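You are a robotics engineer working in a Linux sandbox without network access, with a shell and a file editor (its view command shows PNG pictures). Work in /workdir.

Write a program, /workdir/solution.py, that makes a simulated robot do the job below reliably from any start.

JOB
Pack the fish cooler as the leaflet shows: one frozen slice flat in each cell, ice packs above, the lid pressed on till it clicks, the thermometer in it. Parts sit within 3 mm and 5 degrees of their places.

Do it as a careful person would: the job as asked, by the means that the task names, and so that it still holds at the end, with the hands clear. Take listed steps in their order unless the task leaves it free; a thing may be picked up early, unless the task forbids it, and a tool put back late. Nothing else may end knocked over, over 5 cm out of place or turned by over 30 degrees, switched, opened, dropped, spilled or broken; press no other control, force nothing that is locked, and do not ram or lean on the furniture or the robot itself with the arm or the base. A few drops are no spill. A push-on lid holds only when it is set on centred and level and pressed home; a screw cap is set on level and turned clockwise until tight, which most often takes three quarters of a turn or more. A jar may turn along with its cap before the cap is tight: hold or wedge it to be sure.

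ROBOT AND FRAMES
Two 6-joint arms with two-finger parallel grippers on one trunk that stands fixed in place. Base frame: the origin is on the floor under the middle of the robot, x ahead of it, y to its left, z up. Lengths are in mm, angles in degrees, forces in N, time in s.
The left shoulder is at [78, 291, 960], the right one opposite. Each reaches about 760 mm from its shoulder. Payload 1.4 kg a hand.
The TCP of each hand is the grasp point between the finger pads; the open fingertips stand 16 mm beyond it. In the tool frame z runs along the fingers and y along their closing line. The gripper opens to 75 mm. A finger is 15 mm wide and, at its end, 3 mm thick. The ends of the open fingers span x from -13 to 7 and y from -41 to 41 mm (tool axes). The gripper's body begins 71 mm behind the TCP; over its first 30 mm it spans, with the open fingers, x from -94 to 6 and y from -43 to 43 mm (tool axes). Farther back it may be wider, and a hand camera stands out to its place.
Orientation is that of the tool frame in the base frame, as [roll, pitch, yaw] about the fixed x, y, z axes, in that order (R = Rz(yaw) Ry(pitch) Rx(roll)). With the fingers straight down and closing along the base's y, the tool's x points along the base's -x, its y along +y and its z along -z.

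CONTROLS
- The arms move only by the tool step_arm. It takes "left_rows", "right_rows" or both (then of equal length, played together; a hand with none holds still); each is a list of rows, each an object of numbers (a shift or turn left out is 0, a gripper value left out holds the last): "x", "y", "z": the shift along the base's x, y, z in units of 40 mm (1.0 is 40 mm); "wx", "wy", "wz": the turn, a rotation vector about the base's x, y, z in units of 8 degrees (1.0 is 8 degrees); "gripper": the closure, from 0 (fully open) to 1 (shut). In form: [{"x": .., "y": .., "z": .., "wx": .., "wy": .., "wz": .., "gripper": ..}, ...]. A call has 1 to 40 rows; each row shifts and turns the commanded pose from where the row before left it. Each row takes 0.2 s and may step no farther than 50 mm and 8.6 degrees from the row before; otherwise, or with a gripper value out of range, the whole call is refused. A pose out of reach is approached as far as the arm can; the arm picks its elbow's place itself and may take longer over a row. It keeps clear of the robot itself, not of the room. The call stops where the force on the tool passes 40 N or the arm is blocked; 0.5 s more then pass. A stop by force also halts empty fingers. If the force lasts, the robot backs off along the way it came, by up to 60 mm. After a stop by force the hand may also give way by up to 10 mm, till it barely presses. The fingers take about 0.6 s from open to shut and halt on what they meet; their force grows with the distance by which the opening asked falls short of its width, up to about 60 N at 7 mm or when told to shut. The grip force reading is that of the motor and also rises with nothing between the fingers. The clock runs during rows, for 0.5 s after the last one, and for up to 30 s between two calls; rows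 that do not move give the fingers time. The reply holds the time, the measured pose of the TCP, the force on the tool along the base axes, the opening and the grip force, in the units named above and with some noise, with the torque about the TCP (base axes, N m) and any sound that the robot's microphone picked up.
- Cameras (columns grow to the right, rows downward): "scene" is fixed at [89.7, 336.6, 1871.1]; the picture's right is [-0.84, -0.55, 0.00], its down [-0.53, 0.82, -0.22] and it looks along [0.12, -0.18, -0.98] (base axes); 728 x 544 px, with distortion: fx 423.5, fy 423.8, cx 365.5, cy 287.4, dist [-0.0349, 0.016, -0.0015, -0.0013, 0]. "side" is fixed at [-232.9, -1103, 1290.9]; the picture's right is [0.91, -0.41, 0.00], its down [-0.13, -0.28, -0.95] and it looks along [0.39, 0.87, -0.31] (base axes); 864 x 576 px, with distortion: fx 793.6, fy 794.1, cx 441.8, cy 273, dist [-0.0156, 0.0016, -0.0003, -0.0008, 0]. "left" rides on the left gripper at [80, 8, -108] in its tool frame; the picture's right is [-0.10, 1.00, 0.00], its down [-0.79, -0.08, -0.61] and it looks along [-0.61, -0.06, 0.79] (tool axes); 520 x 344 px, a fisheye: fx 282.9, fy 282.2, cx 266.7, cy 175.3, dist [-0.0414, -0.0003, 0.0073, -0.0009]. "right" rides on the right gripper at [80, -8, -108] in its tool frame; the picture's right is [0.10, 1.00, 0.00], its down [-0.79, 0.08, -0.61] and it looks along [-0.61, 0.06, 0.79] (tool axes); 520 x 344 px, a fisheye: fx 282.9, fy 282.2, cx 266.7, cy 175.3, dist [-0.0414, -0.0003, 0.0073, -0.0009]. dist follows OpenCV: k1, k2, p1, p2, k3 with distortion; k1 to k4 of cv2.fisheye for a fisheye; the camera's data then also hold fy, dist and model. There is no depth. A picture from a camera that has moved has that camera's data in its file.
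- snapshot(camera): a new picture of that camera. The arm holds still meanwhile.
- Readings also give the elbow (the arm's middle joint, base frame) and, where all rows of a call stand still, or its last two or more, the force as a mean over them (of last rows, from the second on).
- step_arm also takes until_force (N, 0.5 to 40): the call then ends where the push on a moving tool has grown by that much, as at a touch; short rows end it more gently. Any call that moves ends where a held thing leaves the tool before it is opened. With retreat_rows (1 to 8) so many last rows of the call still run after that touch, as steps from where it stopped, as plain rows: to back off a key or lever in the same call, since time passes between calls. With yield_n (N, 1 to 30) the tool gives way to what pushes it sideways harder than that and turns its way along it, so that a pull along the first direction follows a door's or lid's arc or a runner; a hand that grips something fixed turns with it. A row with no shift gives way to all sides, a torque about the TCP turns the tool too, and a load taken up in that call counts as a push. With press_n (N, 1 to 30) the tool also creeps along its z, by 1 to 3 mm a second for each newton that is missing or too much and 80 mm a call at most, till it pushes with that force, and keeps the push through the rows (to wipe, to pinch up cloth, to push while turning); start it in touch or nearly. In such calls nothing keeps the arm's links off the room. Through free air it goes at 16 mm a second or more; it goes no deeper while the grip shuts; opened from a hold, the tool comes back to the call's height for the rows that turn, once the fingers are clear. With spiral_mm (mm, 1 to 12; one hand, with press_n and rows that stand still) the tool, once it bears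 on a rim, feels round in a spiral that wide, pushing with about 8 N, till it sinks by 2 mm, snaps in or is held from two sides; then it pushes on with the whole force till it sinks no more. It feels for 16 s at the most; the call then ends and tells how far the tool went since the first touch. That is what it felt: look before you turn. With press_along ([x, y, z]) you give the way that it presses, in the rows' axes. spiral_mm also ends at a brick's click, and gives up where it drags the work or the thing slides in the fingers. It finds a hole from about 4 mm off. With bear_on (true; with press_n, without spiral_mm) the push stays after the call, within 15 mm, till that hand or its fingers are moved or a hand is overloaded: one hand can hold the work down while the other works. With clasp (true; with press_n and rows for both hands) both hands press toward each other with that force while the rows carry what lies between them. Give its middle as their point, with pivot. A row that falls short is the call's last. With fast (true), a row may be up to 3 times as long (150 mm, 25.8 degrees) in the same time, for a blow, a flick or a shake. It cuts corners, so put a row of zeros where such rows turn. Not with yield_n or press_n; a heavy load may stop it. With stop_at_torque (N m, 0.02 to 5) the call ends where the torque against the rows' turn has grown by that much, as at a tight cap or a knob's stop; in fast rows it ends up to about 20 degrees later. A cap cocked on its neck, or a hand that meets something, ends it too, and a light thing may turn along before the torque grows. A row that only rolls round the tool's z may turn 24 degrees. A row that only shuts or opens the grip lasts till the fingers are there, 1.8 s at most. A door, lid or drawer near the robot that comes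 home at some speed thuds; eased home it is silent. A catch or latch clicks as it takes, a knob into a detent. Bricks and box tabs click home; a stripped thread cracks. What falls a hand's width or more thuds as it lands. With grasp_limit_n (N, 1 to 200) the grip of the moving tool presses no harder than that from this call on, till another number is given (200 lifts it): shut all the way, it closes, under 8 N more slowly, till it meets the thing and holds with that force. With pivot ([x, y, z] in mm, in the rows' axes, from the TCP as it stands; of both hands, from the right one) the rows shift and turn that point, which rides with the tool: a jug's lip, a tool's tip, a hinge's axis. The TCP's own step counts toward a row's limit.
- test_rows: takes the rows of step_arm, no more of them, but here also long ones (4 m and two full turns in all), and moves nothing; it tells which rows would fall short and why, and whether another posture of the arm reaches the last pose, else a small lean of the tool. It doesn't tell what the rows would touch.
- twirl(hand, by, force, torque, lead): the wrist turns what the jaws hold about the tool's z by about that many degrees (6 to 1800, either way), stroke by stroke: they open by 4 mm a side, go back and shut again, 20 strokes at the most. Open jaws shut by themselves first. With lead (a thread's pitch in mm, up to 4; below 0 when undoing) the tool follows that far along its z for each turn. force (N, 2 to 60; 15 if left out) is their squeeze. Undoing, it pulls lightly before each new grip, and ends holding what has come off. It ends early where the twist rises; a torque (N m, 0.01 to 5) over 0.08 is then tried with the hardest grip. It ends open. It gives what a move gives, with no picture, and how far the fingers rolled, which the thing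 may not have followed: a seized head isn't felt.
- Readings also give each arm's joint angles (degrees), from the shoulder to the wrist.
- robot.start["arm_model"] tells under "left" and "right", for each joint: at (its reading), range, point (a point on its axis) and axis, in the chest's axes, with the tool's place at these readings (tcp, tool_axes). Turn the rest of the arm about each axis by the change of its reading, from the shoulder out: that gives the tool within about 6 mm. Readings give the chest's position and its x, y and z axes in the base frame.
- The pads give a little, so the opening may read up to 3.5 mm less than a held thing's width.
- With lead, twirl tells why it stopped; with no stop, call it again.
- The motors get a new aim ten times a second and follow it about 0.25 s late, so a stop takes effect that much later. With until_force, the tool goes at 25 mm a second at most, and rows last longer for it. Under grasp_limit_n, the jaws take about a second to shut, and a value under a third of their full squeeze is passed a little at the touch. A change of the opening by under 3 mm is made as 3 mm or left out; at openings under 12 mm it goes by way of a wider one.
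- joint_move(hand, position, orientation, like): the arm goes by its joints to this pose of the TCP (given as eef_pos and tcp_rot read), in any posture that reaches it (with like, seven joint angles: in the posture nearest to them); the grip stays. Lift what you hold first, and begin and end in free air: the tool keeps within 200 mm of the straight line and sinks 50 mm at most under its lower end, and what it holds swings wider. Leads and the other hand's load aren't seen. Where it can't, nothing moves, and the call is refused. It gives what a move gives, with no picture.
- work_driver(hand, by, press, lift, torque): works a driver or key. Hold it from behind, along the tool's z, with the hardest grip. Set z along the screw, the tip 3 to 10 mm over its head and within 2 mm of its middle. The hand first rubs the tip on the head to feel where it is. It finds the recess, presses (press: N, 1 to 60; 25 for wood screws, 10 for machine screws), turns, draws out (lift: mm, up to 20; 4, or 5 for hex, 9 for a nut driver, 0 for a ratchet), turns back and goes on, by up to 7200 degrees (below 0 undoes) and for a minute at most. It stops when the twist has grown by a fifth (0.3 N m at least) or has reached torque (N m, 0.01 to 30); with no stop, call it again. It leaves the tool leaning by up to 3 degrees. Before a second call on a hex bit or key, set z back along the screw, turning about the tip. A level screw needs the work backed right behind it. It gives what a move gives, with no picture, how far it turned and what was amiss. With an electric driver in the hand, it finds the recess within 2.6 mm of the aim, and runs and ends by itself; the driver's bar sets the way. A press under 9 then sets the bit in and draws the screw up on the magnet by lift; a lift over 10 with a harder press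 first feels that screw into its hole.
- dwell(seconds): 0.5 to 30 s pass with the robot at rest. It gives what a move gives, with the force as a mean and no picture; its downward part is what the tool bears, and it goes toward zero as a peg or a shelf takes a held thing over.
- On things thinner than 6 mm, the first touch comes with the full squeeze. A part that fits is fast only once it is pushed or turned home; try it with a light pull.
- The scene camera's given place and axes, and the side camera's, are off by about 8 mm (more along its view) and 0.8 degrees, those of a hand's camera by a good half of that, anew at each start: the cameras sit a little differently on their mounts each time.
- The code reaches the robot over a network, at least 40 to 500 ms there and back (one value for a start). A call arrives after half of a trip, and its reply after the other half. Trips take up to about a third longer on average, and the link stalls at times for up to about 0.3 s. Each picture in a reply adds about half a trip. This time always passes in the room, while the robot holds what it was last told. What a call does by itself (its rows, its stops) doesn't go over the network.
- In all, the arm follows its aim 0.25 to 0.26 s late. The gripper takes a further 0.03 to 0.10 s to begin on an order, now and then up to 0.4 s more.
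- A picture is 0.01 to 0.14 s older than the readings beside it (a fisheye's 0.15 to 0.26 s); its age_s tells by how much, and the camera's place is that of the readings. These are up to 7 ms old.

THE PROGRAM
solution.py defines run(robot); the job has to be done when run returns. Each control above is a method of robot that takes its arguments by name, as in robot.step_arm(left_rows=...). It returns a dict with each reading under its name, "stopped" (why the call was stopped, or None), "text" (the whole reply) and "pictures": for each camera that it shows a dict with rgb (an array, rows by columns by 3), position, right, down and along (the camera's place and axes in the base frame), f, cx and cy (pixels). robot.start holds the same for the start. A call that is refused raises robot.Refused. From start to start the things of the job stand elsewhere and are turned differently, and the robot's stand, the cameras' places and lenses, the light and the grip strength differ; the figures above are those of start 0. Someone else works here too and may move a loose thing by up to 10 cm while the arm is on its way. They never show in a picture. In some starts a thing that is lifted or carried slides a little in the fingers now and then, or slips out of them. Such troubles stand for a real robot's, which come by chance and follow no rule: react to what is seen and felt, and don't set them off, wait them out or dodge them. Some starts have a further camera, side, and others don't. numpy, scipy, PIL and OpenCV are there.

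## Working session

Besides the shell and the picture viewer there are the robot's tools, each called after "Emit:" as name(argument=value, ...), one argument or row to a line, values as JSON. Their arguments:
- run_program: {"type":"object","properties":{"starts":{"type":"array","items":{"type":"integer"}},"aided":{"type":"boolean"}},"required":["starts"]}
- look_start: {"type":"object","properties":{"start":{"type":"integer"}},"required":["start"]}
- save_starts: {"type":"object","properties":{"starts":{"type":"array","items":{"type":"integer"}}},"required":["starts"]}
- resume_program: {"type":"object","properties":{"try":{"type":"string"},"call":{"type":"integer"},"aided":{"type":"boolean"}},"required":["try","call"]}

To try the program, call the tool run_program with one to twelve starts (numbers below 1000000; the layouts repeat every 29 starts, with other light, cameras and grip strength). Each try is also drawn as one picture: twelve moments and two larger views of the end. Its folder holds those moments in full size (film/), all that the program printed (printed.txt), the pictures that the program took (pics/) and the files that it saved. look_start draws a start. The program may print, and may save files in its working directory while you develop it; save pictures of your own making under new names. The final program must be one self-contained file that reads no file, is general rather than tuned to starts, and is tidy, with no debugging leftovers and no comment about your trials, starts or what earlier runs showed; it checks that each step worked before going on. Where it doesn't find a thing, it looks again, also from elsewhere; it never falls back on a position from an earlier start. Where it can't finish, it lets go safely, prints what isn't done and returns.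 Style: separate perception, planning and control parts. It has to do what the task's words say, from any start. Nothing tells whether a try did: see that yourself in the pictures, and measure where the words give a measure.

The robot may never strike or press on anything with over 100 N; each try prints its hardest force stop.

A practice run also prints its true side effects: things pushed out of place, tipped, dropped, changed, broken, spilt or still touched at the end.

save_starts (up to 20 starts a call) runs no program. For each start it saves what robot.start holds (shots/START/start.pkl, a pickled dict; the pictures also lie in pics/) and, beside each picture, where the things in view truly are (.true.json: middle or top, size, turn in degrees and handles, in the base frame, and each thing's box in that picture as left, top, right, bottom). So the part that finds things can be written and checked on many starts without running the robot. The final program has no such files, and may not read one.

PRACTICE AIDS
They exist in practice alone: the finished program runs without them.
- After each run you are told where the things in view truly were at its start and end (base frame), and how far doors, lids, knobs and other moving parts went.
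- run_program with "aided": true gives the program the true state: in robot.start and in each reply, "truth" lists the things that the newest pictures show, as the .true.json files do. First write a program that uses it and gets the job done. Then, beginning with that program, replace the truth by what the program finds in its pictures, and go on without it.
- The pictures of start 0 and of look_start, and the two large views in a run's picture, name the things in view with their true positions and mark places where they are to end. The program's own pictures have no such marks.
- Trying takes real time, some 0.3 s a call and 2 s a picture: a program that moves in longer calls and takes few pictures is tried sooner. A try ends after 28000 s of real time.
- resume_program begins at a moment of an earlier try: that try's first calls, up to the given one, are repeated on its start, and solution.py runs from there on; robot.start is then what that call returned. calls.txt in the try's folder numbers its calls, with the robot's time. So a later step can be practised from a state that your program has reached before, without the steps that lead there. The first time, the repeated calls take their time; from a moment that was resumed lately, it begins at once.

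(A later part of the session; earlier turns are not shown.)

View /workdir/v/a.png

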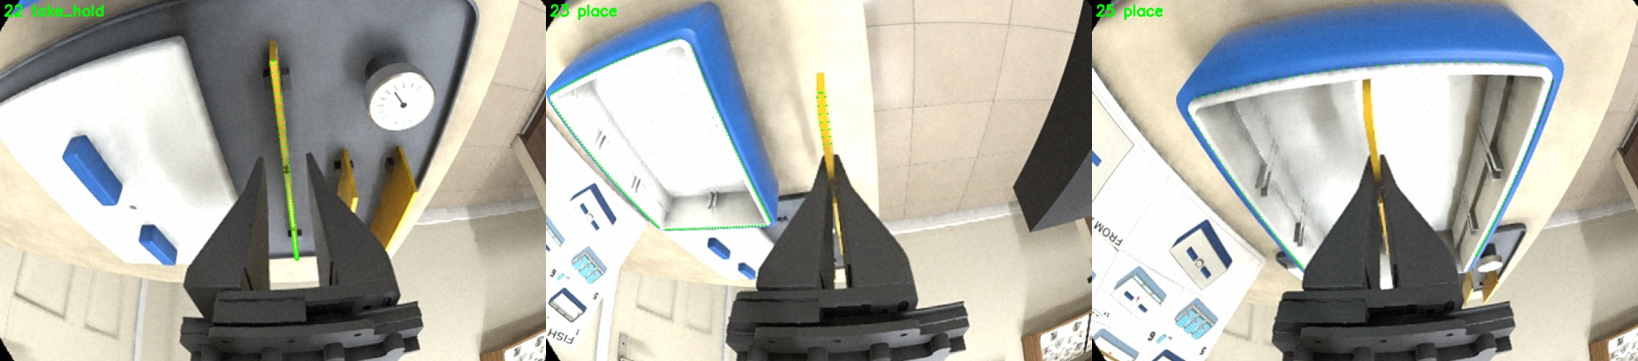

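```bash
cd /workdir/dev; wc -l src/*.py; cat src/a_head.py; cat src/b_perc.py
```

```text
  108 src/a_head.py
  580 src/b_perc.py
  202 src/c_kin.py
  207 src/d_plan.py
  706 src/e_ctrl.py
 1803 total
"""Packs the fish cooler: dividers, slices, ice packs, lid and thermometer, in the leaflet's order.

Lengths are in mm and angles in degrees. Poses are 4 x 4 matrices. A part's own frame has its origin
in the middle of its underside, x along its length and z up.

Perception  finds the parts by their coloured outlines and fits their poses to the pictures.
Planning    models the arms and chooses the hand, the grasp and the way for each part.
Control     moves the arms, and checks each pick and each placing by sight and by touch.
"""
import copy
import math
import re
from collections import Counter
from dataclasses import dataclass, replace

import cv2
import numpy as np
from scipy.linalg import block_diag
from scipy.ndimage import map_coordinates
from scipy.spatial.transform import Rotation

TABLE = 740.0
TRAY = 744.0
WORK_AREA = (150, 740, -460, 760)
PLATFORM_EDGE = (172.0, 875.0)      # x and z of the edge of the trunk that hides what lies near it


# ======================================================================================================
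# Geometry
# ======================================================================================================

def frame(rotation=None, position=(0, 0, 0)):
    pose = np.eye(4)
    if rotation is not None:
        pose[:3, :3] = rotation
    pose[:3, 3] = position
    return pose


def shift(x=0.0, y=0.0, z=0.0):
    return frame(None, (x, y, z))


def turn(axis, angle):
    i, j = {"x": (1, 2), "y": (2, 0), "z": (0, 1)}[axis]
    pose = np.eye(4)
    pose[i, i] = pose[j, j] = math.cos(math.radians(angle))
    pose[j, i] = math.sin(math.radians(angle))
    pose[i, j] = -pose[j, i]
    return pose


def level(x, y, z, yaw):
    return shift(x, y, z) @ turn("z", yaw)


def inverse(pose):
    return frame(pose[:3, :3].T, -pose[:3, :3].T @ pose[:3, 3])


def apply(pose, points):
    return np.asarray(points) @ pose[:3, :3].T + pose[:3, 3]


def twist(vector):
    """The pose for three shifts and a rotation vector."""
    return frame(cv2.Rodrigues(np.radians(np.asarray(vector[3:6], float)))[0], vector[:3])


def untwist(pose):
    return np.r_[pose[:3, 3], Rotation.from_matrix(pose[:3, :3]).as_rotvec(degrees=True)]


def gap(start, end):
    """Shift and turn from one pose to another, along the axes that both are given in."""
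    return untwist(frame(end[:3, :3] @ start[:3, :3].T, end[:3, 3] - start[:3, 3]))


def moved(pose, step):
    """The pose after a step as gap() gives it."""
    return frame(twist(step)[:3, :3] @ pose[:3, :3], pose[:3, 3] + step[:3])


def yaw_of(pose):
    return math.degrees(math.atan2(pose[1, 0], pose[0, 0]))


def lean_of(pose):
    return math.degrees(math.acos(min(1.0, pose[2, 2])))


def levelled(pose, z=None):
    return level(pose[0, 3], pose[1, 3], pose[2, 3] if z is None else z, yaw_of(pose))


def apart(one, other):
    """Distance between two poses as seen from above."""
    return float(np.hypot(*(one[:2, 3] - other[:2, 3])))


def unit(vectors):
    return vectors / np.maximum(np.linalg.norm(vectors, axis=-1, keepdims=True), 1e-9)


def norm(vector):
    return float(np.linalg.norm(vector))


# ======================================================================================================
# Perception
# ======================================================================================================

# Weights on red, green and blue that are high inside an outline of that colour and low around it.
COLOURS = {"blue": (-1, 0, 1), "liner": (1, 0, -1), "pink": (1, -2, 1), "cyan": (-1, 1, 0),
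           "yellow": (.5, .5, -1), "white": (.33, .33, .33), "dark": (-.33, -.33, -.33)}
BLEED = 0.4     # pixels by which blur and glare may swell or shrink a whole outline


@dataclass
class Outline:
    """Points on the edges of a shape. Of an upright side, the top or the foot bounds what is seen.

    A vital outline has to show for the shape to count as seen. Slack is how far the true edge may be off it.
    """
    colour: str
    top: np.ndarray
    foot: np.ndarray
    tangent: np.ndarray
    rounding: float = 0.0
    vital: bool = True
    slack: float = 0.0

    def normals(self):
        return np.cross(self.tangent, (0, 0, 1))

    def facing(self, eye):
        return ((eye - self.top) * self.normals()).sum(1) > 0

    def seen_from(self, eye):
        """The silhouette's points, and the directions that lead out of it."""
        core = np.where(self.facing(eye)[:, None], self.foot, self.top)
        outward = unit(np.cross(self.tangent, eye - core))
        return core + self.rounding * outward, outward

    def trusted(self, eye):
        return np.ones(len(self.top), bool)


class Ridge(Outline):
    """A top face that is told from its surroundings only where its own sides do not show beside it."""

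    def trusted(self, eye):
        return ~self.facing(eye)


class Seam(Outline):
    """The groove between two rounded walls; the nearer of them bounds what is seen."""

    def seen_from(self, eye):
        side = np.sign(((eye - self.top) * self.normals()).sum(1))[:, None]
        core = self.top + self.rounding * (side * self.normals() - (0, 0, 1))
        outward = unit(np.cross(self.tangent, eye - core))
        return core - side * self.rounding * outward, outward

    def trusted(self, eye):
        sight = eye - self.top
        return sight[:, 2] > -.36 * (sight * self.normals()).sum(1)


def prism(colour, places, normals, foot, top, rounding=0.0, **traits):
    places, normals = np.array(places, float), unit(np.array(normals, float))
    ones = np.ones(len(places))
    return Outline(colour, np.c_[places, ones * (top - rounding)], np.c_[places, ones * (foot + rounding)],
                   np.c_[-normals[:, 1], normals[:, 0], ones * 0], rounding, **traits)


def box(colour, length, width, foot, top, rounding=0.0, corner=2.0, at=0.0, step=4.0, **traits):
    half = np.array([length, width]) / 2 - rounding
    places, normals = [], []
    for axis in (0, 1):
        span = max(half[1 - axis] - corner, 0.5)
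        for along in np.linspace(-span, span, max(4, int(2 * span / step), min(18, int(span)))):
            for sign in (-1, 1):
                places.append(np.roll([sign * half[axis], along], axis) + (at, 0))
                normals.append(np.roll([sign, 0], axis))
    return prism(colour, places, normals, foot, top, rounding, **traits)


def seam(colour, length, width, height, rounding):
    line = box(colour, length, width, height, height, corner=8)
    return Seam(colour, line.top, line.foot, line.tangent, rounding, slack=.2)


def oval(colour, length, width, height, count, **traits):
    angles = np.linspace(0, 2 * np.pi, count, endpoint=False)
    ring = np.c_[np.cos(angles), np.sin(angles)]
    return prism(colour, ring * (length / 2, width / 2), ring * (width, length), height, height, **traits)


def dark_flesh():
    """The two dark wedges that cross a slice."""
    corners = [np.array([(a * (y - 6) * .23, b * y), (a, -.23 * b)])
               for a in (-1, 1) for b in (-1, 1) for y in (13, 15, 17, 19, 21)]
    return prism("dark", *np.swapaxes(corners, 0, 1), 18.2, 18.2, vital=False)


def lid_outlines(height):
    """The two handles, the thermometer's hole and the edge, on a lid whose top face is at that height."""
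    handles = [box("blue", 56.7, 15.6, height, height + 19, rounding=3, at=at, step=2.5) for at in (-56.8, 56.8)]
    edge = box("white", 252, 174, height - 16, height, rounding=1, corner=8, step=8, vital=False)
    return handles + [oval("dark", 6, 6, height, 12, vital=False), Ridge(**vars(edge))]


def finger_outline(opening):
    """The fingers as the hand's camera sees them, in the tool frame."""
    heights = np.array([13, 5, -5, -15, -25, -35, -45.])
    outer = np.c_[5.8 + (16 - heights) / 130, [2.8, 4.2, 5.9, 7.8, 11.9, 16, 20.1], heights]
    heights = np.array([15, 5, -5, -15, -25, -35.])
    inner = np.c_[[-.6, -14.6, -23.4, -31.1, -39.1, -47.1], 1.9 * (16 - heights) / 50, heights]
    tip = np.array([[3.7, .5, 16], [3.7, 1.5, 16]])
    points, tangents = [], []
    for side in (1, -1):
        for chain, sense in ((outer, 1), (inner, -1), (tip, 1)):
            chain = (chain + (0, opening / 2, 0)) * (1, side, 1)
            for a, b in zip(chain, chain[1:]):
                points += [a + share * (b - a) for share in (.125, .375, .625, .875)]
                tangents += [unit(b - a) * -sense * side] * 4
    return Outline("dark", np.array(points), np.array(points), np.array(tangents))


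@dataclass(eq=False)
class Kind:
    name: str
    size: tuple
    outlines: list
    count: int = 1
    rests_on: float = TRAY

    def corners(self, grow=0.0):
        x, y, z = self.size[0] / 2 + grow, self.size[1] / 2 + grow, self.size[2]
        return np.array([(a, b, c) for c in (0, z) for a, b in ((-x, -y), (x, -y), (x, y), (-x, y))])


LID_TOP, STEM = 16.7, 15.5      # height of the lid's top face; length of the thermometer's stem
ICE_PLAY = 1.0                  # how far the cooler's walls let an ice pack lie off its place, lengthwise
BASE = Kind("base", (252, 174, 62), [seam("liner", 239.8, 161, 60.9, 1.5)], rests_on=TABLE)
LONG = Kind("long divider", (226, 3, 24), [box("yellow", 225.4, 2.9, 0, 23.5)])
CROSS = Kind("cross divider", (148, 3, 42), [box("yellow", 147.7, 3.1, 0, 41.5)], count=2)
SLICE = Kind("slice", (62, 50, 18), [oval("pink", 59.4, 48, 17.5, 48, slack=.7), dark_flesh(),
                                     oval("white", 4.9, 4.9, 18.2, 16, vital=False)], count=6)
ICE = Kind("ice pack", (148, 56, 20), [box("cyan", 146.2, 55.5, .9, 19.9, rounding=3.9)], count=3)
LID = Kind("lid", (252, 174, 36), lid_outlines(LID_TOP))
CLOSED = Kind("closed cooler", (252, 174, 94), lid_outlines(58 + LID_TOP), rests_on=TABLE)
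THERMOMETER = Kind("thermometer", (36, 36, 28), [oval("white", 31.7, 31.7, 27.8, 32, slack=.5),
                                                 oval("dark", 3.5, 3.5, 27.7, 24, vital=False)], rests_on=747.0)
KINDS = (BASE, LID, LONG, CROSS, ICE, SLICE, THERMOMETER)
DIVIDERS = (LONG, CROSS)


def top_lit(kind):
    """A divider as it shows where its sides lie in shade."""
    outline = kind.outlines[0]
    on_side = abs(outline.tangent[:, :1]) > .5
    return replace(kind, outlines=[replace(outline, foot=np.where(on_side, outline.top, outline.foot))])


class View:
    """A picture with its lens and the pose that it was taken from."""

    def __init__(self, picture, pose=None):
        self.rgb = picture["rgb"].astype(np.float32)
        self.focal = np.array([picture["f"], picture.get("fy", picture["f"])])
        self.centre = np.array([picture["cx"], picture["cy"]])
        self.dist = np.r_[picture.get("dist", []), np.zeros(5)]
        self.fisheye = picture.get("model") == "fisheye"
        self.pose = stated_pose(picture) if pose is None else pose
        self.clear = np.zeros(self.rgb.shape[:2], np.uint8)
        self.clear[3:-3, 3:-3] = 1
        self._channels = {}

    def project(self, points):
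        """Pixels for points in the camera's own frame."""
        k = self.dist
        if self.fisheye:
            radius = np.hypot(points[..., 0], points[..., 1]) + 1e-9
            angle = np.minimum(np.arctan2(radius, points[..., 2]), 1.5)
            a2 = angle * angle
            bent = angle * (1 + a2 * (k[0] + a2 * (k[1] + a2 * (k[2] + a2 * k[3]))))
            return points[..., :2] * (bent / radius)[..., None] * self.focal + self.centre
        depth = np.maximum(points[..., 2], 1.0)
        x, y = np.clip(points[..., 0] / depth, -2, 2), np.clip(points[..., 1] / depth, -2, 2)
        r2 = x * x + y * y
        gain = 1 + r2 * (k[0] + r2 * (k[1] + r2 * k[4]))
        return np.stack([x * gain + 2 * k[2] * x * y + k[3] * (r2 + 2 * x * x),
                         y * gain + k[2] * (r2 + 2 * y * y) + 2 * k[3] * x * y], -1) * self.focal + self.centre

    def pixels(self, points):
        return self.project(apply(inverse(self.pose), points))

    def cover(self, corners, margin=3):
        """Rules out what lies behind the convex body with these corners, given in the camera's frame."""
        corners = np.asarray(corners, float)
        shares = np.linspace(0, 1, 5)[:, None, None, None]
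        cloud = (corners[None, :, None] * shares + corners[None, None] * (1 - shares)).reshape(-1, 3)
        hull = cv2.convexHull(np.round(self.project(cloud)).astype(np.int32))
        cv2.fillConvexPoly(self.clear, hull, 0)
        cv2.polylines(self.clear, [hull], True, 0, 2 * margin + 1)

    def cover_hand(self, mount, opening):
        finger = np.array([(6, 0, 16), (6, 3, 16), (-3, 0, 16), (7, 8, -15), (7.5, 24, -52), (-24, 0, -5),
                           (-60, 0, -50), (7.5, 0, -60), (0, 24, -70)]) + (0, opening / 2, 0)
        body = [(x, y, z) for x in (-94, 8) for y in (-55, 55) for z in (-62, -100)]
        for corners in (finger, finger * (1, -1, 1), body):
            self.cover(apply(inverse(mount), corners), 2)

    def cover_trunk(self):
        x, z = PLATFORM_EDGE
        if self.pose[2, 3] > z:
            corners = np.array([(x, -425, z), (x, 425, z), (-150, 425, z), (-150, -425, z)])
            rim = np.vstack([np.linspace(a, b, 120) for a, b in zip(corners, np.roll(corners, -1, 0))])
            cv2.fillPoly(self.clear, [np.round(self.pixels(rim)).astype(np.int32)], 0)

    def share_shown(self, points):
        """The share of some points that neither the hand nor the trunk hides."""
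        (x, z), eye = PLATFORM_EDGE, self.pose[:3, 3]
        over_edge = (eye[0] >= x) | ((points[:, 0] - eye[0]) * (eye[2] - z) > (x - eye[0]) * (eye[2] - points[:, 2]))
        return float(np.mean(over_edge & self.is_clear(self.pixels(points))))

    def confined(self, points):
        """This view, with only what shows through the opening that these points go round."""
        view = copy.copy(self)
        hull = cv2.convexHull(np.round(self.pixels(points)).astype(np.int32))
        view.clear = self.clear * cv2.fillConvexPoly(np.zeros_like(self.clear), hull, 1)
        return view

    def sample(self, image, pixels, order=1):
        return map_coordinates(image, [pixels[..., 1], pixels[..., 0]], order=order, cval=0)

    def is_clear(self, pixels):
        return self.sample(self.clear, pixels, 0) > 0

    def channel(self, colour):
        if colour not in self._channels:
            self._channels[colour] = self.rgb @ np.array(COLOURS[colour], np.float32)
        return self._channels[colour]

    def likeness(self, colour):
        """How much each pixel looks like that colour, whatever the light on it."""
        logs = np.log(self.rgb + 8)
        red, blue = logs[..., 0] - logs[..., 1], logs[..., 2] - logs[..., 1]
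        if colour == "white":
            return logs.min(2) / 0.8
        if colour == "pink":
            return np.clip((red + .7 * blue - .05) / .1, 0, 1) * np.clip((blue + .2) / .1, 0, 1)
< truncated lines 362-418 >
...  footprint = (apply(found[-1][1], kind.corners(15)[:4])[:, :2] - (area[0], area[2])) / cell
        cv2.fillConvexPoly(best, np.round(footprint[:, ::-1]).astype(np.int32), 0)
    return found


def trace(view, outline, pose, radius):
    """Looks across an outline, posed in the camera's frame, for the picture's edges.

    Returns the outline's points, the edge pixels, their normals, which points are in view and which found one.
    """
    points, outward = outline.seen_from(inverse(pose)[:3, 3])
    pixels = view.project(apply(pose, points))
    along = unit(view.project(apply(pose, points + outline.tangent * .2)) - pixels)
    across = np.c_[-along[:, 1], along[:, 0]]
    across *= np.sign(((view.project(apply(pose, points + outward * .2)) - pixels) * across).sum(1))[:, None]
    steps = np.arange(-math.ceil(radius) - 1.5, math.ceil(radius) + 1.6, 0.5)
    line = pixels[:, None] + steps[None, :, None] * across[:, None]
    profile = sum(view.sample(view.channel(outline.colour), line + side * along[:, None]) for side in (-1, 0, 1)) / 3
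    light = view.sample(view.channel("white"), line)
    clear = view.is_clear(line)
    fall = (profile[:, :-4] - profile[:, 4:]) * (clear[:, :-4] & clear[:, 4:])
    contrast = fall / (np.maximum(light[:, :-4], light[:, 4:]) + 30)
    steps = steps[2:-2]
    peak = (fall[:, 1:-1] >= fall[:, :-2]) & (fall[:, 1:-1] > fall[:, 2:]) & (contrast[:, 1:-1] > 0.05)
    merit = peak * fall[:, 1:-1] * np.exp(-.5 * (steps[1:-1] / radius) ** 2)
    rows, at = np.arange(len(points)), merit.argmax(1) + 1
    before, here, after = fall[rows, at - 1], fall[rows, at], fall[rows, at + 1]
    offset = steps[at] + .25 * (before - after) / np.minimum(before - 2 * here + after, -1e-6)
    middle = len(steps) // 2 + 2
    in_view = clear[:, middle - 3] & clear[:, middle + 3] & outline.trusted(inverse(pose)[:3, 3])
    return points, pixels + offset[:, None] * across, across, in_view, in_view & (merit.max(1) > 0)


@dataclass
class Fit:
    values: np.ndarray
    covariance: np.ndarray
    surprise: float
    matched: np.ndarray
    in_view: np.ndarray
    total: np.ndarray
    score: np.ndarray

    def holds(self, index=0, least_seen=0.3, least_matched=0.65):
        """Whether enough of that shape is in view, and most of what is in view lies on edges."""
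        return (self.in_view[index] >= least_seen * self.total[index]
                and self.matched[index] >= least_matched * self.in_view[index])


def fit(view, shapes, poses_for, mean, covariance, radius, start=None):
    """Fits values with a Gaussian prior so that the shapes, posed by poses_for(values), lie on the edges."""
    nudge, count = 1e-3, len(mean)
    values = np.array(mean if start is None else start, float)
    prior = np.linalg.inv(covariance)
    origins = [inverse(pose) for pose in poses_for(values)]
    rates = np.zeros((len(shapes), 6, count))
    for j in range(count):
        for i, pose in enumerate(poses_for(values + nudge * np.eye(count)[j])):
            change = origins[i] @ pose
            rates[i, :, j] = np.r_[change[:3, 3], change[2, 1], change[0, 2], change[1, 0]] / nudge
    stages = 2 + int(2 * math.log2(radius / 1.5))
    for reach in list(np.geomspace(radius, 2, stages)) + [2]:
        traces = [[trace(view, outline, pose, reach) for outline in shape]
                  for shape, pose in zip(shapes, poses_for(values))]
        for scale in (reach / 1.5, reach / 2.5, reach / 4):
            information, pull = prior.copy(), prior @ (mean - values)
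            tally = np.zeros((len(shapes), 4))
            for i, pose in enumerate(poses_for(values)):
                for outline, (points, edges, across, in_view, found) in zip(shapes[i], traces[i]):
                    seen = apply(pose, points)
                    pixels = view.project(seen)
                    miss = ((edges - pixels) * across).sum(1)
                    slope = ((view.project(seen[None] + .01 * pose[:3, :3].T[:, None]) - pixels) * across).sum(2).T / .01
                    jacobian = np.c_[slope, np.cross(points, slope)] @ rates[i]
                    per_mm = np.linalg.norm(slope, axis=1)
                    width = np.hypot(scale, outline.slack * per_mm)
                    weight = found / (1 + (miss / width) ** 2) ** 2 / (1.4 * width) ** 2
                    share = weight / (weight.sum() + BLEED ** -2)
                    information += jacobian.T @ (weight[:, None] * (jacobian - share @ jacobian))
                    pull += (jacobian - share @ jacobian).T @ (weight * miss)
                    matched = (found & (abs(miss - share @ miss) < .6 + (.4 + outline.slack) * per_mm)).sum()
                    tally[i] += np.r_[np.array([matched, in_view.sum(), len(points)]) * outline.vital, matched]
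            values = values + np.linalg.solve(information, pull)
    surprise = math.sqrt((values - mean) @ prior @ (values - mean))
    return Fit(values, np.linalg.inv(information), surprise, *tally.T)


def fit_part(view, kind, guess, spread, radius, axes=np.eye(4)):
    """The pose of one part near a guess, and the fit. The spread is along and about axes set in the part."""
    near = inverse(view.pose) @ guess @ axes
    result = fit(view, [kind.outlines], lambda values: [near @ twist(values) @ inverse(axes)], np.zeros(6),
                 np.diag(np.square(spread)), radius)
    pose = guess @ axes @ twist(result.values) @ inverse(axes)
    return along_needle(view, pose) if kind is THERMOMETER and view.fisheye else pose, result


def ends_offset(view, kind, pose):
    """How far along its length a divider has to go for its ends to lie where the yellow ends."""
    length, _, height = kind.size
    slides, eye = np.arange(-24, 24.1, .25), (inverse(pose) @ view.pose)[0, 3]
    yellow, response = np.clip(view.channel("yellow") / (view.channel("white") + 30), 0, .5), 0
    for sign in (-1, 1):
        z = 0 if sign * eye > length / 2 else height - .5
        probes = np.array([[(sign * (length / 2 + beyond), aside, z) for aside in (-1, 0, 1)]
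                           for beyond in (-3, -1.8, -.8, .4, 1.4, 2.6)])
        pixels = view.pixels(apply(pose, probes + np.outer(slides, (1, 0, 0))[:, None, None]))
        colour = view.sample(yellow, pixels).max(2)
        detail = np.minimum(np.linalg.norm(pixels[:, 0, 1] - pixels[:, -1, 1], axis=1) / 8, 1)
        fall = colour[:, :3].mean(1) - colour[:, 3:].mean(1)
        response = response + fall * detail * view.is_clear(pixels).all((1, 2)) * np.exp(-(slides / 30) ** 2)
    return slides[response.argmax()] if response.max() > .12 else 0


def fit_divider(view, kind, guess, spread, radius, axes=np.eye(4)):
    """Like fit_part, for a divider with lit or shaded sides, which only its ends pin down lengthwise."""
    def better_fit(guess, spread, radius):
        fits = [fit_part(view, shape, guess, spread, radius, axes) for shape in (kind, top_lit(kind))]
        return fits[int(fits[1][1].matched[0] > 1.1 * fits[0][1].matched[0])]

    pose, result = better_fit(guess, (.1, *spread[1:]), radius)
    slide = ends_offset(view, kind, pose)
    return better_fit(pose @ shift(slide), (.5, *spread[1:]), 3) if slide and result.surprise < 7 else (pose, result)


def refit(view, kind, guess, spread, radius, **demands):
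    """The pose of a part near a guess, or None where the picture does not bear it out."""
    pose, result = (fit_divider if kind in DIVIDERS else fit_part)(view, kind, guess, spread, radius)
    return pose if result.holds(**demands) and result.surprise < 7 else None


def along_needle(view, pose):
    """The thermometer's pose, turned so that its x runs along the needle."""
    angles = np.radians(np.arange(360))
    rays = np.c_[np.cos(angles), np.sin(angles), angles * 0][:, None] * np.linspace(4, 9.5, 12)[:, None] + (0, 0, 27.8)
    light = view.sample(view.channel("white"), view.pixels(apply(pose, rays))).mean(1)
    return pose @ turn("z", np.argmin(sum(np.roll(light, step) for step in range(-4, 5))))


def search(view, kind, near, span, floor, least_seen=0.3):
    """The poses, nearest first, at which a hand's camera shows such a part on that floor around a place."""
    x, y = near[:2, 3]
    poses = []
    for _, pose in detect(view, kind, (x - span, x + span, y - span, y + span), 2, floor, kind.count + 2):
        spread = (4, 4, 2, .4, .4, 25 if kind is SLICE else .1 if kind is THERMOMETER else 3)
        poses.append(refit(view, kind, aligned(pose, near), spread, 7, least_seen=least_seen))
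    return sorted((pose for pose in poses if pose is not None), key=lambda pose: apart(pose, near))


def aligned(pose, like):
    """Of the two poses that a half turn makes alike, the one nearer to another."""
    return pose if pose[:3, 0] @ like[:3, 0] >= 0 else pose @ turn("z", 180)


def overlap(kind, pose, other_kind, other_pose, grow=0.0):
    """Whether the footprints of two parts meet."""
    shapes = [apply(p, k.corners(g)[:4])[:, :2].astype(np.float32)
              for k, p, g in ((kind, pose, grow), (other_kind, other_pose, 0))]
    return cv2.intersectConvexConvex(*shapes)[0] > 0


@dataclass(eq=False)
class Part:
    kind: Kind
    pose: np.ndarray

    def marks(self):
        """Points on what the part is known by."""
        return apply(self.pose, np.vstack([outline.top for outline in self.kind.outlines if outline.vital]))

    def meets(self, other):
        return overlap(self.kind, self.pose, other.kind, other.pose, 8 if self.kind in DIVIDERS else -8)


def survey(views, known=(), kinds=KINDS):
    """The parts that the fixed camera's pictures show lying about, apart from those already known."""
    parts = list(known)
    for kind in kinds:
        candidates = []
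        for view in views:
            for score, pose in detect(view, kind, WORK_AREA, 3, kind.rests_on, kind.count + 3):
                pose, result = fit_part(view, kind, pose, (3, 3, 3, .2, .2, 20 if kind is SLICE else 2), 3)
                if score > (.85 if kind in (LID, CLOSED, THERMOMETER) else .6) and result.holds(least_matched=.4):
                    merit = score + .5 * result.matched[0] / result.total[0]
                    candidates.append((merit, Part(kind, levelled(pose, kind.rests_on))))
        for _, part in sorted(candidates, key=lambda candidate: -candidate[0]):
            if sum(other.kind is kind for other in parts) < kind.count and not any(map(part.meets, parts)):
                parts.append(part)
    return parts[len(known):]


def same_spot(kind, pose, other):
    """Whether two sightings must be of the same part, as two of them could not lie so."""
    return abs(pose[2, 3] - other[2, 3]) < .6 * kind.size[2] and Part(kind, pose).meets(Part(kind, other))


def locate(view, part, others, least_seen):
    """A part's pose where it was or, if it has been moved, nearby; None where it does not show."""
    kind = part.kind
    turned = 15 if kind is SLICE else .1 if kind is THERMOMETER else 2
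    pose = refit(view, kind, part.pose, (4, 4, 1.5, .35, .35, turned), 8, least_seen=least_seen)
    if pose is not None:
        return pose
    return next((pose for pose in search(view, kind, part.pose, 130, part.pose[2, 3], least_seen)
                 if not any(same_spot(kind, pose, other.pose) for other in others)), None)


def sharpen(view, part):
    """Refines a pose that was just seen, from nearer by, where less of the part may show."""
    turned = 4 if part.kind is SLICE else .1 if part.kind is THERMOMETER else .8
    radius = 22 if part.kind is BASE else 7
    pose = refit(view, part.kind, part.pose, (2.5, 2.5, 1.5, .3, .3, turned), radius, least_seen=.15)
    if pose is not None:
        part.pose = pose
    return pose is not None


def scour(view, kind, near, others):
    """The poses of such parts around a place, on the table or on other things."""
    floors = (kind.rests_on,) + ((752,) if kind in DIVIDERS else (760, 776, 792, 806))
    poses = [pose for floor in floors for pose in search(view, kind, near, 150, floor, .5)]
    return [pose for pose in poses if pose[2, 3] < kind.rests_on + 5
            or any(overlap(kind, pose, other.kind, other.pose) for other in others)]


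def held_pose(view, kind, tool, guess):
    """The pose of a part in the fingers, also if it has slid down or tipped there; None where it does not show."""
    def fit_from(slide, spread, radius):
        return fit_part(view, kind, guess @ grip @ slide @ inverse(grip), spread, radius, grip)

    def in_picture(pose):
        return view.pixels(apply(pose, kind.corners()))

    loose = 2 if kind is SLICE else .1 if kind is THERMOMETER else .6
    grip = levelled(inverse(guess) @ tool @ shift(z=12))
    if kind in DIVIDERS:
        pose, result = fit_divider(view, kind, guess, (.3, .4, .3, .5, .1, loose), 6, grip)
    else:
        pose, result = fit_from(shift(), (1.2, .4, 2.2, .5, 2, loose), 6)
    if kind not in DIVIDERS and not result.holds(least_matched=.85, least_seen=0):
        slides = [shift(z=z) @ turn("y", pitch) for z in (-1, -6) for pitch in (-16, -9, -3, 3, 9, 16)]
        attempts = [fit_from(slide, (2.5, 1, 3, 1, 5, 3 * loose), 10) for slide in slides + [shift(-8), shift(8)]]
        slid, better = max(attempts, key=lambda attempt: attempt[1].score[0] - attempt[1].surprise
                           - .5 * abs((inverse(guess) @ attempt[0])[0, 3]))
        if better.score[0] > 1.15 * result.score[0] + 3 and abs(in_picture(slid) - in_picture(pose)).max() > 4:
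            pose, result = slid, better
    shows = result.score[0] > 40 or result.holds(least_seen=.15, least_matched=.45)
    return pose if shows and result.surprise < 7 else None


def seat_offset(view, kind, base, seat, guess):
    """A part's pose in the frame of its seat in the cooler; None where it does not show there."""
    if base.kind is BASE:
        view = view.confined(apply(base.pose, [(x, y, 62) for x in (-114, 114) for y in (-75, 75)]))
    turned = 6 if kind is SLICE else .1 if kind is THERMOMETER else 1.5
    seat = base.pose @ seat
    seated = replace(kind, outlines=[Ridge(**vars(kind.outlines[0]))]) if kind is ICE else kind
    pose = refit(view, seated, seat @ levelled(guess, 0), (2.5, 2.5, .4, .3, .3, turned), 9, least_seen=.3)
    if pose is None:
        found = [pose for rise in (0, 12) for pose in search(view, kind, seat, 24, seat[2, 3] + rise)]
        pose = refit(view, kind, found[0] if found else seat @ guess, (3, 3, 6, 5, 5, turned), 12, least_seen=.3)
    if pose is None:
        return None
    offset = inverse(seat) @ pose
    if kind is ICE and lies_flat(offset):
        offset[0, 3] = np.clip(offset[0, 3], -ICE_PLAY, ICE_PLAY)
    return offset


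def lies_flat(offset):
    return offset[2, 3] < 3.5 and lean_of(offset) < 4


def misfit(kind, offset):
    """How far a part is off its seat, as a share of the 3 mm and 5 degrees that are allowed."""
    turned = 0 if kind is THERMOMETER else abs(yaw_of(offset))
    return max(norm(offset[:2, 3]) / 3, turned / 5) if lies_flat(offset) else math.inf
```

```bash
cd /workdir/dev; sed -n 250,315p src/b_perc.py; cat src/c_kin.py
```

```text
            return np.clip((-red - .7 * blue - .08) / .15, 0, 1) * np.clip((.4 - blue) / .15, 0, 1)
        if colour == "liner":
            return -np.clip((blue - red) / .3, 0, 2)
        return np.clip((blue - red - .2) / .4, 0, 1) * np.clip((blue + .6 * red + .06) / .12, 0, 1)


def stated_pose(picture):
    axes = np.array([picture["right"], picture["down"], picture["along"]]).T
    return frame(Rotation.from_matrix(axes).as_matrix(), picture["position"])


def detect(view, kind, area, cell, floor, most=8):
    """Likely level poses of a kind of part on that floor, best first, by matching its outline in plan."""
    outlines = [outline for outline in kind.outlines if outline.vital]
    places = np.vstack([outline.top[:, :2] + outline.rounding * outline.normals()[:, :2] for outline in outlines])
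    normals = np.vstack([outline.normals() for outline in outlines])
    chosen = np.random.default_rng(0).permutation(len(places))[:64]
    places, bearings = places[chosen], np.degrees(np.arctan2(normals[chosen, 1], normals[chosen, 0]))
    pad = int(np.linalg.norm(places, axis=1).max() / cell) + 2
    x, y = np.meshgrid(np.arange(area[0] - pad * cell, area[1] + pad * cell, cell),
                       np.arange(area[2] - pad * cell, area[3] + pad * cell, cell), indexing="ij")
    likeness = view.likeness(outlines[0].colour)
    planes = []
    for height in (outlines[0].top[0, 2], outlines[0].foot[0, 2]):
        pixels = view.pixels(np.stack([x, y, np.full_like(x, floor + height)], -1))
        plan = cv2.GaussianBlur(view.sample(likeness, pixels).astype(np.float32), (0, 0), 0.9)
        slope = np.stack(np.gradient(plan), -1)
        clear = cv2.erode(view.is_clear(pixels).astype(np.uint8), np.ones((3, 3))) > 0
        planes.append((unit(slope), np.clip(np.linalg.norm(slope, axis=-1) / .07 - .25, 0, 1), clear))
    responses = []
    for bearing in np.radians(np.arange(0, 360, 10)):
        normal = np.array([math.cos(bearing), math.sin(bearing)], np.float32)
        edges = []
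        for direction, strength, clear in planes:
            agreement = np.clip(direction @ -normal, 0, 1) ** 2
            edge = strength * agreement * agreement * agreement
            edges.append(np.where(clear, np.maximum(edge, .7 * cv2.dilate(edge, np.ones((3, 3)))), np.float32(.35)))
        facing = (view.pose[0, 3] - x) * normal[0] + (view.pose[1, 3] - y) * normal[1] > 0
        responses.append(np.where(facing, edges[1], edges[0]))
    rows, columns = x.shape[0] - 2 * pad, x.shape[1] - 2 * pad
    best, best_yaw = np.zeros((rows, columns), np.float32), np.zeros((rows, columns))
    for yaw in np.arange(0, 180, 2 if kind.size[0] > 100 else 10):
        offsets = np.round(places @ turn("z", yaw)[:2, :2].T / cell).astype(int) + pad
        score = np.zeros((rows, columns), np.float32)
        for (i, j), bearing in zip(offsets, np.round((bearings + yaw) / 10).astype(int) % 36):
            score += responses[bearing][i:i + rows, j:j + columns]
        best_yaw[score > best] = yaw
        best = np.maximum(best, score)
    best /= len(places)
    found = []
    while len(found) < most and best.max() > 0.5:
        i, j = np.unravel_index(best.argmax(), best.shape)
        found.append((float(best[i, j]), level(x[i + pad, j + pad], y[i + pad, j + pad], floor, best_yaw[i, j])))
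        footprint = (apply(found[-1][1], kind.corners(15)[:4])[:, :2] - (area[0], area[2])) / cell
        cv2.fillConvexPoly(best, np.round(footprint[:, ::-1]).astype(np.int32), 0)
    return found


def trace(view, outline, pose, radius):
    """Looks across an outline, posed in the camera's frame, for the picture's edges.

    Returns the outline's points, the edge pixels, their normals, which points are in view and which found one.
    """
    points, outward = outline.seen_from(inverse(pose)[:3, 3])
    pixels = view.project(apply(pose, points))
    along = unit(view.project(apply(pose, points + outline.tangent * .2)) - pixels)
# ======================================================================================================
# Planning
# ======================================================================================================

SIDES = {"left": 1, "right": -1}
DOWN = turn("y", 180)
UPPER_ARM, FOREARM, WRIST, HAND, TCP_OFFSET = 264.0, 252.2, 73.8, 166.6, 44.0
# Azimuth, shoulder, elbow bend, wrist pitch, wrist lean and roll, a little inside their stops.
JOINT_RANGE = np.array([(-140, 140), (-80, 110), (14, 156), (-70, 98), (-80, 80), (-113, 113)])


def forward(hand, q):
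    return (shift(60, 300 * SIDES[hand], 960) @ turn("z", q[0]) @ shift(20) @ turn("y", q[1]) @ shift(z=UPPER_ARM)
            @ turn("y", q[2]) @ shift(z=FOREARM) @ turn("y", q[3]) @ shift(z=WRIST)
            @ turn("x", q[4]) @ turn("z", q[5]) @ shift(TCP_OFFSET, 0, HAND))


def joints_for(hand, tool):
    """Joint angles for a tool pose; beyond the arm's reach the elbow comes out straight."""
    x, y, z = tool[:3, 3] - TCP_OFFSET * tool[:3, 0] - HAND * tool[:3, 2] - (60, 300 * SIDES[hand], 960)
    azimuth = math.atan2(y, x)
    axes = turn("z", -math.degrees(azimuth)) @ tool
    pitch = math.atan2(axes[0, 2], axes[2, 2]) % (2 * math.pi)
    out, up = math.hypot(x, y) - 20 - WRIST * math.sin(pitch), z - WRIST * math.cos(pitch)
    bend = math.acos(max(-1, min(1, (out ** 2 + up ** 2 - UPPER_ARM ** 2 - FOREARM ** 2) / (2 * UPPER_ARM * FOREARM))))
    shoulder = math.atan2(out, up) - math.atan2(FOREARM * math.sin(bend), UPPER_ARM + FOREARM * math.cos(bend))
    return np.degrees([azimuth, shoulder, bend, pitch - shoulder - bend,
                       -math.asin(max(-1, min(1, axes[1, 2]))), math.atan2(axes[1, 0], axes[1, 1])])


def weight_torques(q):
    """Torques (N m) that the arm's own weight puts on shoulder, elbow and wrist."""
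    upper, fore, wrist = np.sin(np.radians(np.cumsum(q[1:4])))
    at_wrist = wrist * (1.1 * WRIST + .7 * .3 * HAND)
    at_elbow = at_wrist + fore * FOREARM * 2.0
    return np.array([at_elbow + upper * UPPER_ARM * 3.15, at_elbow, at_wrist]) * 9.8e-3


class ArmModel:
    """Where a hand and its camera truly are, given the readings.

    Its values: six joint offsets, three joints' sag per N m, the camera's seat, and the hand's shift at a
    place in the middle of the arm's range.
    """
    SPREAD = np.array([1.5, 2.5, 2.5, 3, 2, 3.5, .08, .08, .15, 4, 4, 4, .45, .45, .45, 14, 14, 4])

    def __init__(self, hand, stated_mount):
        self.hand = hand
        self.stated_mount = stated_mount
        self._middle = shift(420, 300 * SIDES[hand], 800) @ DOWN
        self.values = np.r_[np.zeros(6), .14, .15, .3, np.zeros(9)]
        self.offset = self._offset(self.values)
        self.setbacks = Counter()

    def mount(self, values=None):
        return self.stated_mount @ twist((self.values if values is None else values)[9:15])

    @staticmethod
    def _deflection(q, values):
        return values[:6] + np.r_[0, values[6:9] * weight_torques(q), 0, 0]

    def _deflected(self, reading, values):
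        q = joints_for(self.hand, reading)
        return forward(self.hand, q + self._deflection(q, values))

    def _offset(self, values):
        return values[15:18] + self._middle[:3, 3] - self._deflected(self._middle, values)[:3, 3]

    def adopt(self, values):
        self.values, self.offset = values, self._offset(values)

    def true_pose(self, reading, values=None):
        if values is None:
            return shift(*self.offset) @ self._deflected(reading, self.values)
        return shift(*self._offset(values)) @ self._deflected(reading, values)

    def _joints(self, tool):
        true = joints_for(self.hand, shift(*-self.offset) @ tool)
        first = true - self._deflection(true, self.values)
        return true, true - self._deflection(first, self.values)

    def reading_for(self, tool):
        return forward(self.hand, self._joints(tool)[1])

    def room(self, tool):
        """Degrees left to the nearest joint stop at this pose, and mm left to the trunk."""
        true, read = self._joints(tool)
        leeway = min((read - JOINT_RANGE[:, 0]).min(), (JOINT_RANGE[:, 1] - read).min(), true[2] - JOINT_RANGE[2, 0])
        return leeway, trunk_clearance(forward(self.hand, read)) if leeway > 0 else 0.0


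# Balls (middle and radius, in the tool frame) that hold the camera, the gripper's body and the fingers.
HAND_BALLS = np.array([(80, 0, -112, 30), (-60, 0, -80, 70)] + [
    (x, side * y, z, radius) for side in (-1, 1)
    for x, y, z, radius in ((0, 40, 16, 17), (0, 50, -55, 18), (-20, 30, -40, 38), (-30, 60, -125, 34))], float)


def trunk_clearance(tool):
    """How far the hand keeps off the shoulders and off the platform that they stand on."""
    x, y, z = apply(tool, HAND_BALLS[:, :3]).T
    platform = np.linalg.norm(np.maximum([x - 165, abs(y) - 425, z - 850], 0), axis=0)
    return float(np.min(np.minimum(platform, np.hypot(x - 60, abs(y) - 300) - 72) - HAND_BALLS[:, 3]))


def nearest_allowed(hand, tool):
    """The pose, pushed off the trunk and brought within the joints' range."""
    for _ in range(6):
        tool = shift(max(0.0, 4 - trunk_clearance(tool))) @ tool
    return forward(hand, np.clip(joints_for(hand, tool), *JOINT_RANGE.T))


class Calibration:
    """Refines an arm's model, and the places of some landmarks, picture by picture."""
    JITTER = np.array([.5, .5, .5, .15, .15, .15])

    def __init__(self, model, landmarks):
        self.model, self.landmarks = model, landmarks
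        self.size = len(model.values)
        self.values = np.r_[model.values, np.zeros(3 * len(landmarks))]
        spreads = [(2.5, 2.5, 12 if part.kind is SLICE else 2) for part in landmarks]
        self.covariance = np.diag(np.r_[model.SPREAD, np.ravel(spreads)] ** 2)
        self.pictures = 0

    def landmark(self, index, values=None):
        x, y, yaw = (self.values if values is None else values)[self.size + 3 * index:][:3]
        return self.landmarks[index].pose @ level(x, y, 0, yaw)

    def _fit(self, view, shapes, poses_for, radius, tries, shifts=()):
        mean, covariance = np.r_[self.values, np.zeros(6)], block_diag(self.covariance, np.diag(self.JITTER ** 2))
        starts = [mean] + list(np.random.default_rng(0).multivariate_normal(mean, covariance, tries - 1))
        starts += [mean + np.r_[np.zeros(15), by, np.zeros(len(mean) - 17)] for by in shifts]
        fits = [fit(view, shapes, poses_for, mean, covariance, radius, start) for start in starts]
        return max(fits, key=lambda result: result.matched.sum())

    def _likely_shifts(self, view, target):
        """Shifts of the hand that would put one of the parts that the picture shows on the target."""
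        x, y = target.pose[:2, 3]
        found = detect(view, target.kind, (x - 75, x + 75, y - 75, y + 75), 3, target.pose[2, 3], 3)
        return [(x, y) - pose[:2, 3] for _, pose in found]

    def _keep(self, result):
        self.values, self.covariance = result.values[:-6], result.covariance[:-6, :-6]
        self.model.adopt(self.values[:self.size])

    def add_fingers(self, picture, opening):
        def poses_for(values):
            return [inverse(self.model.mount(values)) @ twist(values[-6:])]
        result = self._fit(View(picture), [[finger_outline(opening)]], poses_for, 12, 4)
        if result.holds(least_matched=.5) and result.surprise < 6:
            self._keep(result)

    def add(self, picture, opening, target):
        """Takes in a picture that the hand took of one of the landmarks; tells whether it could be used."""
        self.add_fingers(picture, opening)
        reading = stated_pose(picture) @ inverse(self.model.stated_mount)

        def camera(values):
            return self.model.true_pose(reading, values) @ twist(values[-6:]) @ self.model.mount(values)

        view = View(picture, camera(np.r_[self.values, np.zeros(6)]))
        view.cover_hand(self.model.mount(), opening)
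        chosen = [i for i, part in enumerate(self.landmarks)
                  if view.is_clear(view.pixels(apply(self.landmark(i), part.kind.outlines[0].top))).mean() > .3]
        shifts = self._likely_shifts(view, target) if self.pictures == 0 else ()
        for final in (False, True):
            if not chosen:
                return False

            def poses_for(values):
                seen_from = inverse(camera(values))
                return [seen_from @ self.landmark(i, values) for i in chosen]

            shapes = [self.landmarks[i].kind.outlines for i in chosen]
            result = self._fit(view, shapes, poses_for, 14, (16, 6, 6, 3)[min(self.pictures, 3)], shifts)
            sound = [i for n, i in enumerate(chosen) if result.holds(n, .25)]
            if final or sound == chosen:
                break
            chosen = sound
        if sound != chosen or result.matched.sum() < 70 or result.surprise > 9:
            return False
        self._keep(result)
        self.pictures += 1
        return True


def calibration_tour(hand, landmarks):
    """Landmarks to look at, each with a turn of the tool, such that every joint's deviation shows."""
    shoulder = shift(60, 300 * SIDES[hand])
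    base, lid, ice, slices = (sorted((part for part in landmarks if part.kind is kind),
                                     key=lambda part: apart(part.pose, shoulder)) for kind in (BASE, LID, ICE, SLICE))
    if hand == "left":
        tour = [(base, 0, 12), (base, 10, 32), (base, -60, 5), (base, 40, 0), (slices, 30, 15), (slices, 0, 30),
                (lid, -20, 15), (lid, 70, 0), (base, 95, 5), (base, 0, 5)]
    else:
        tour = [(ice[1:], 0, 15), (ice, 0, 32), (ice, 60, 5), (slices[1:], -60, 5), (slices[2:], 0, 0),
                (slices[::-1], -30, 20), (base, -40, 25), (base, 0, 30)]
    for targets, roll, tilt in tour:
        for target in targets[:1]:
            x, y = target.pose[:2, 3] - shoulder[:2, 3]
            yield target, tool_at(*target.pose[:2, 3], 860, math.degrees(math.atan2(y, x)) + roll, tilt)
```

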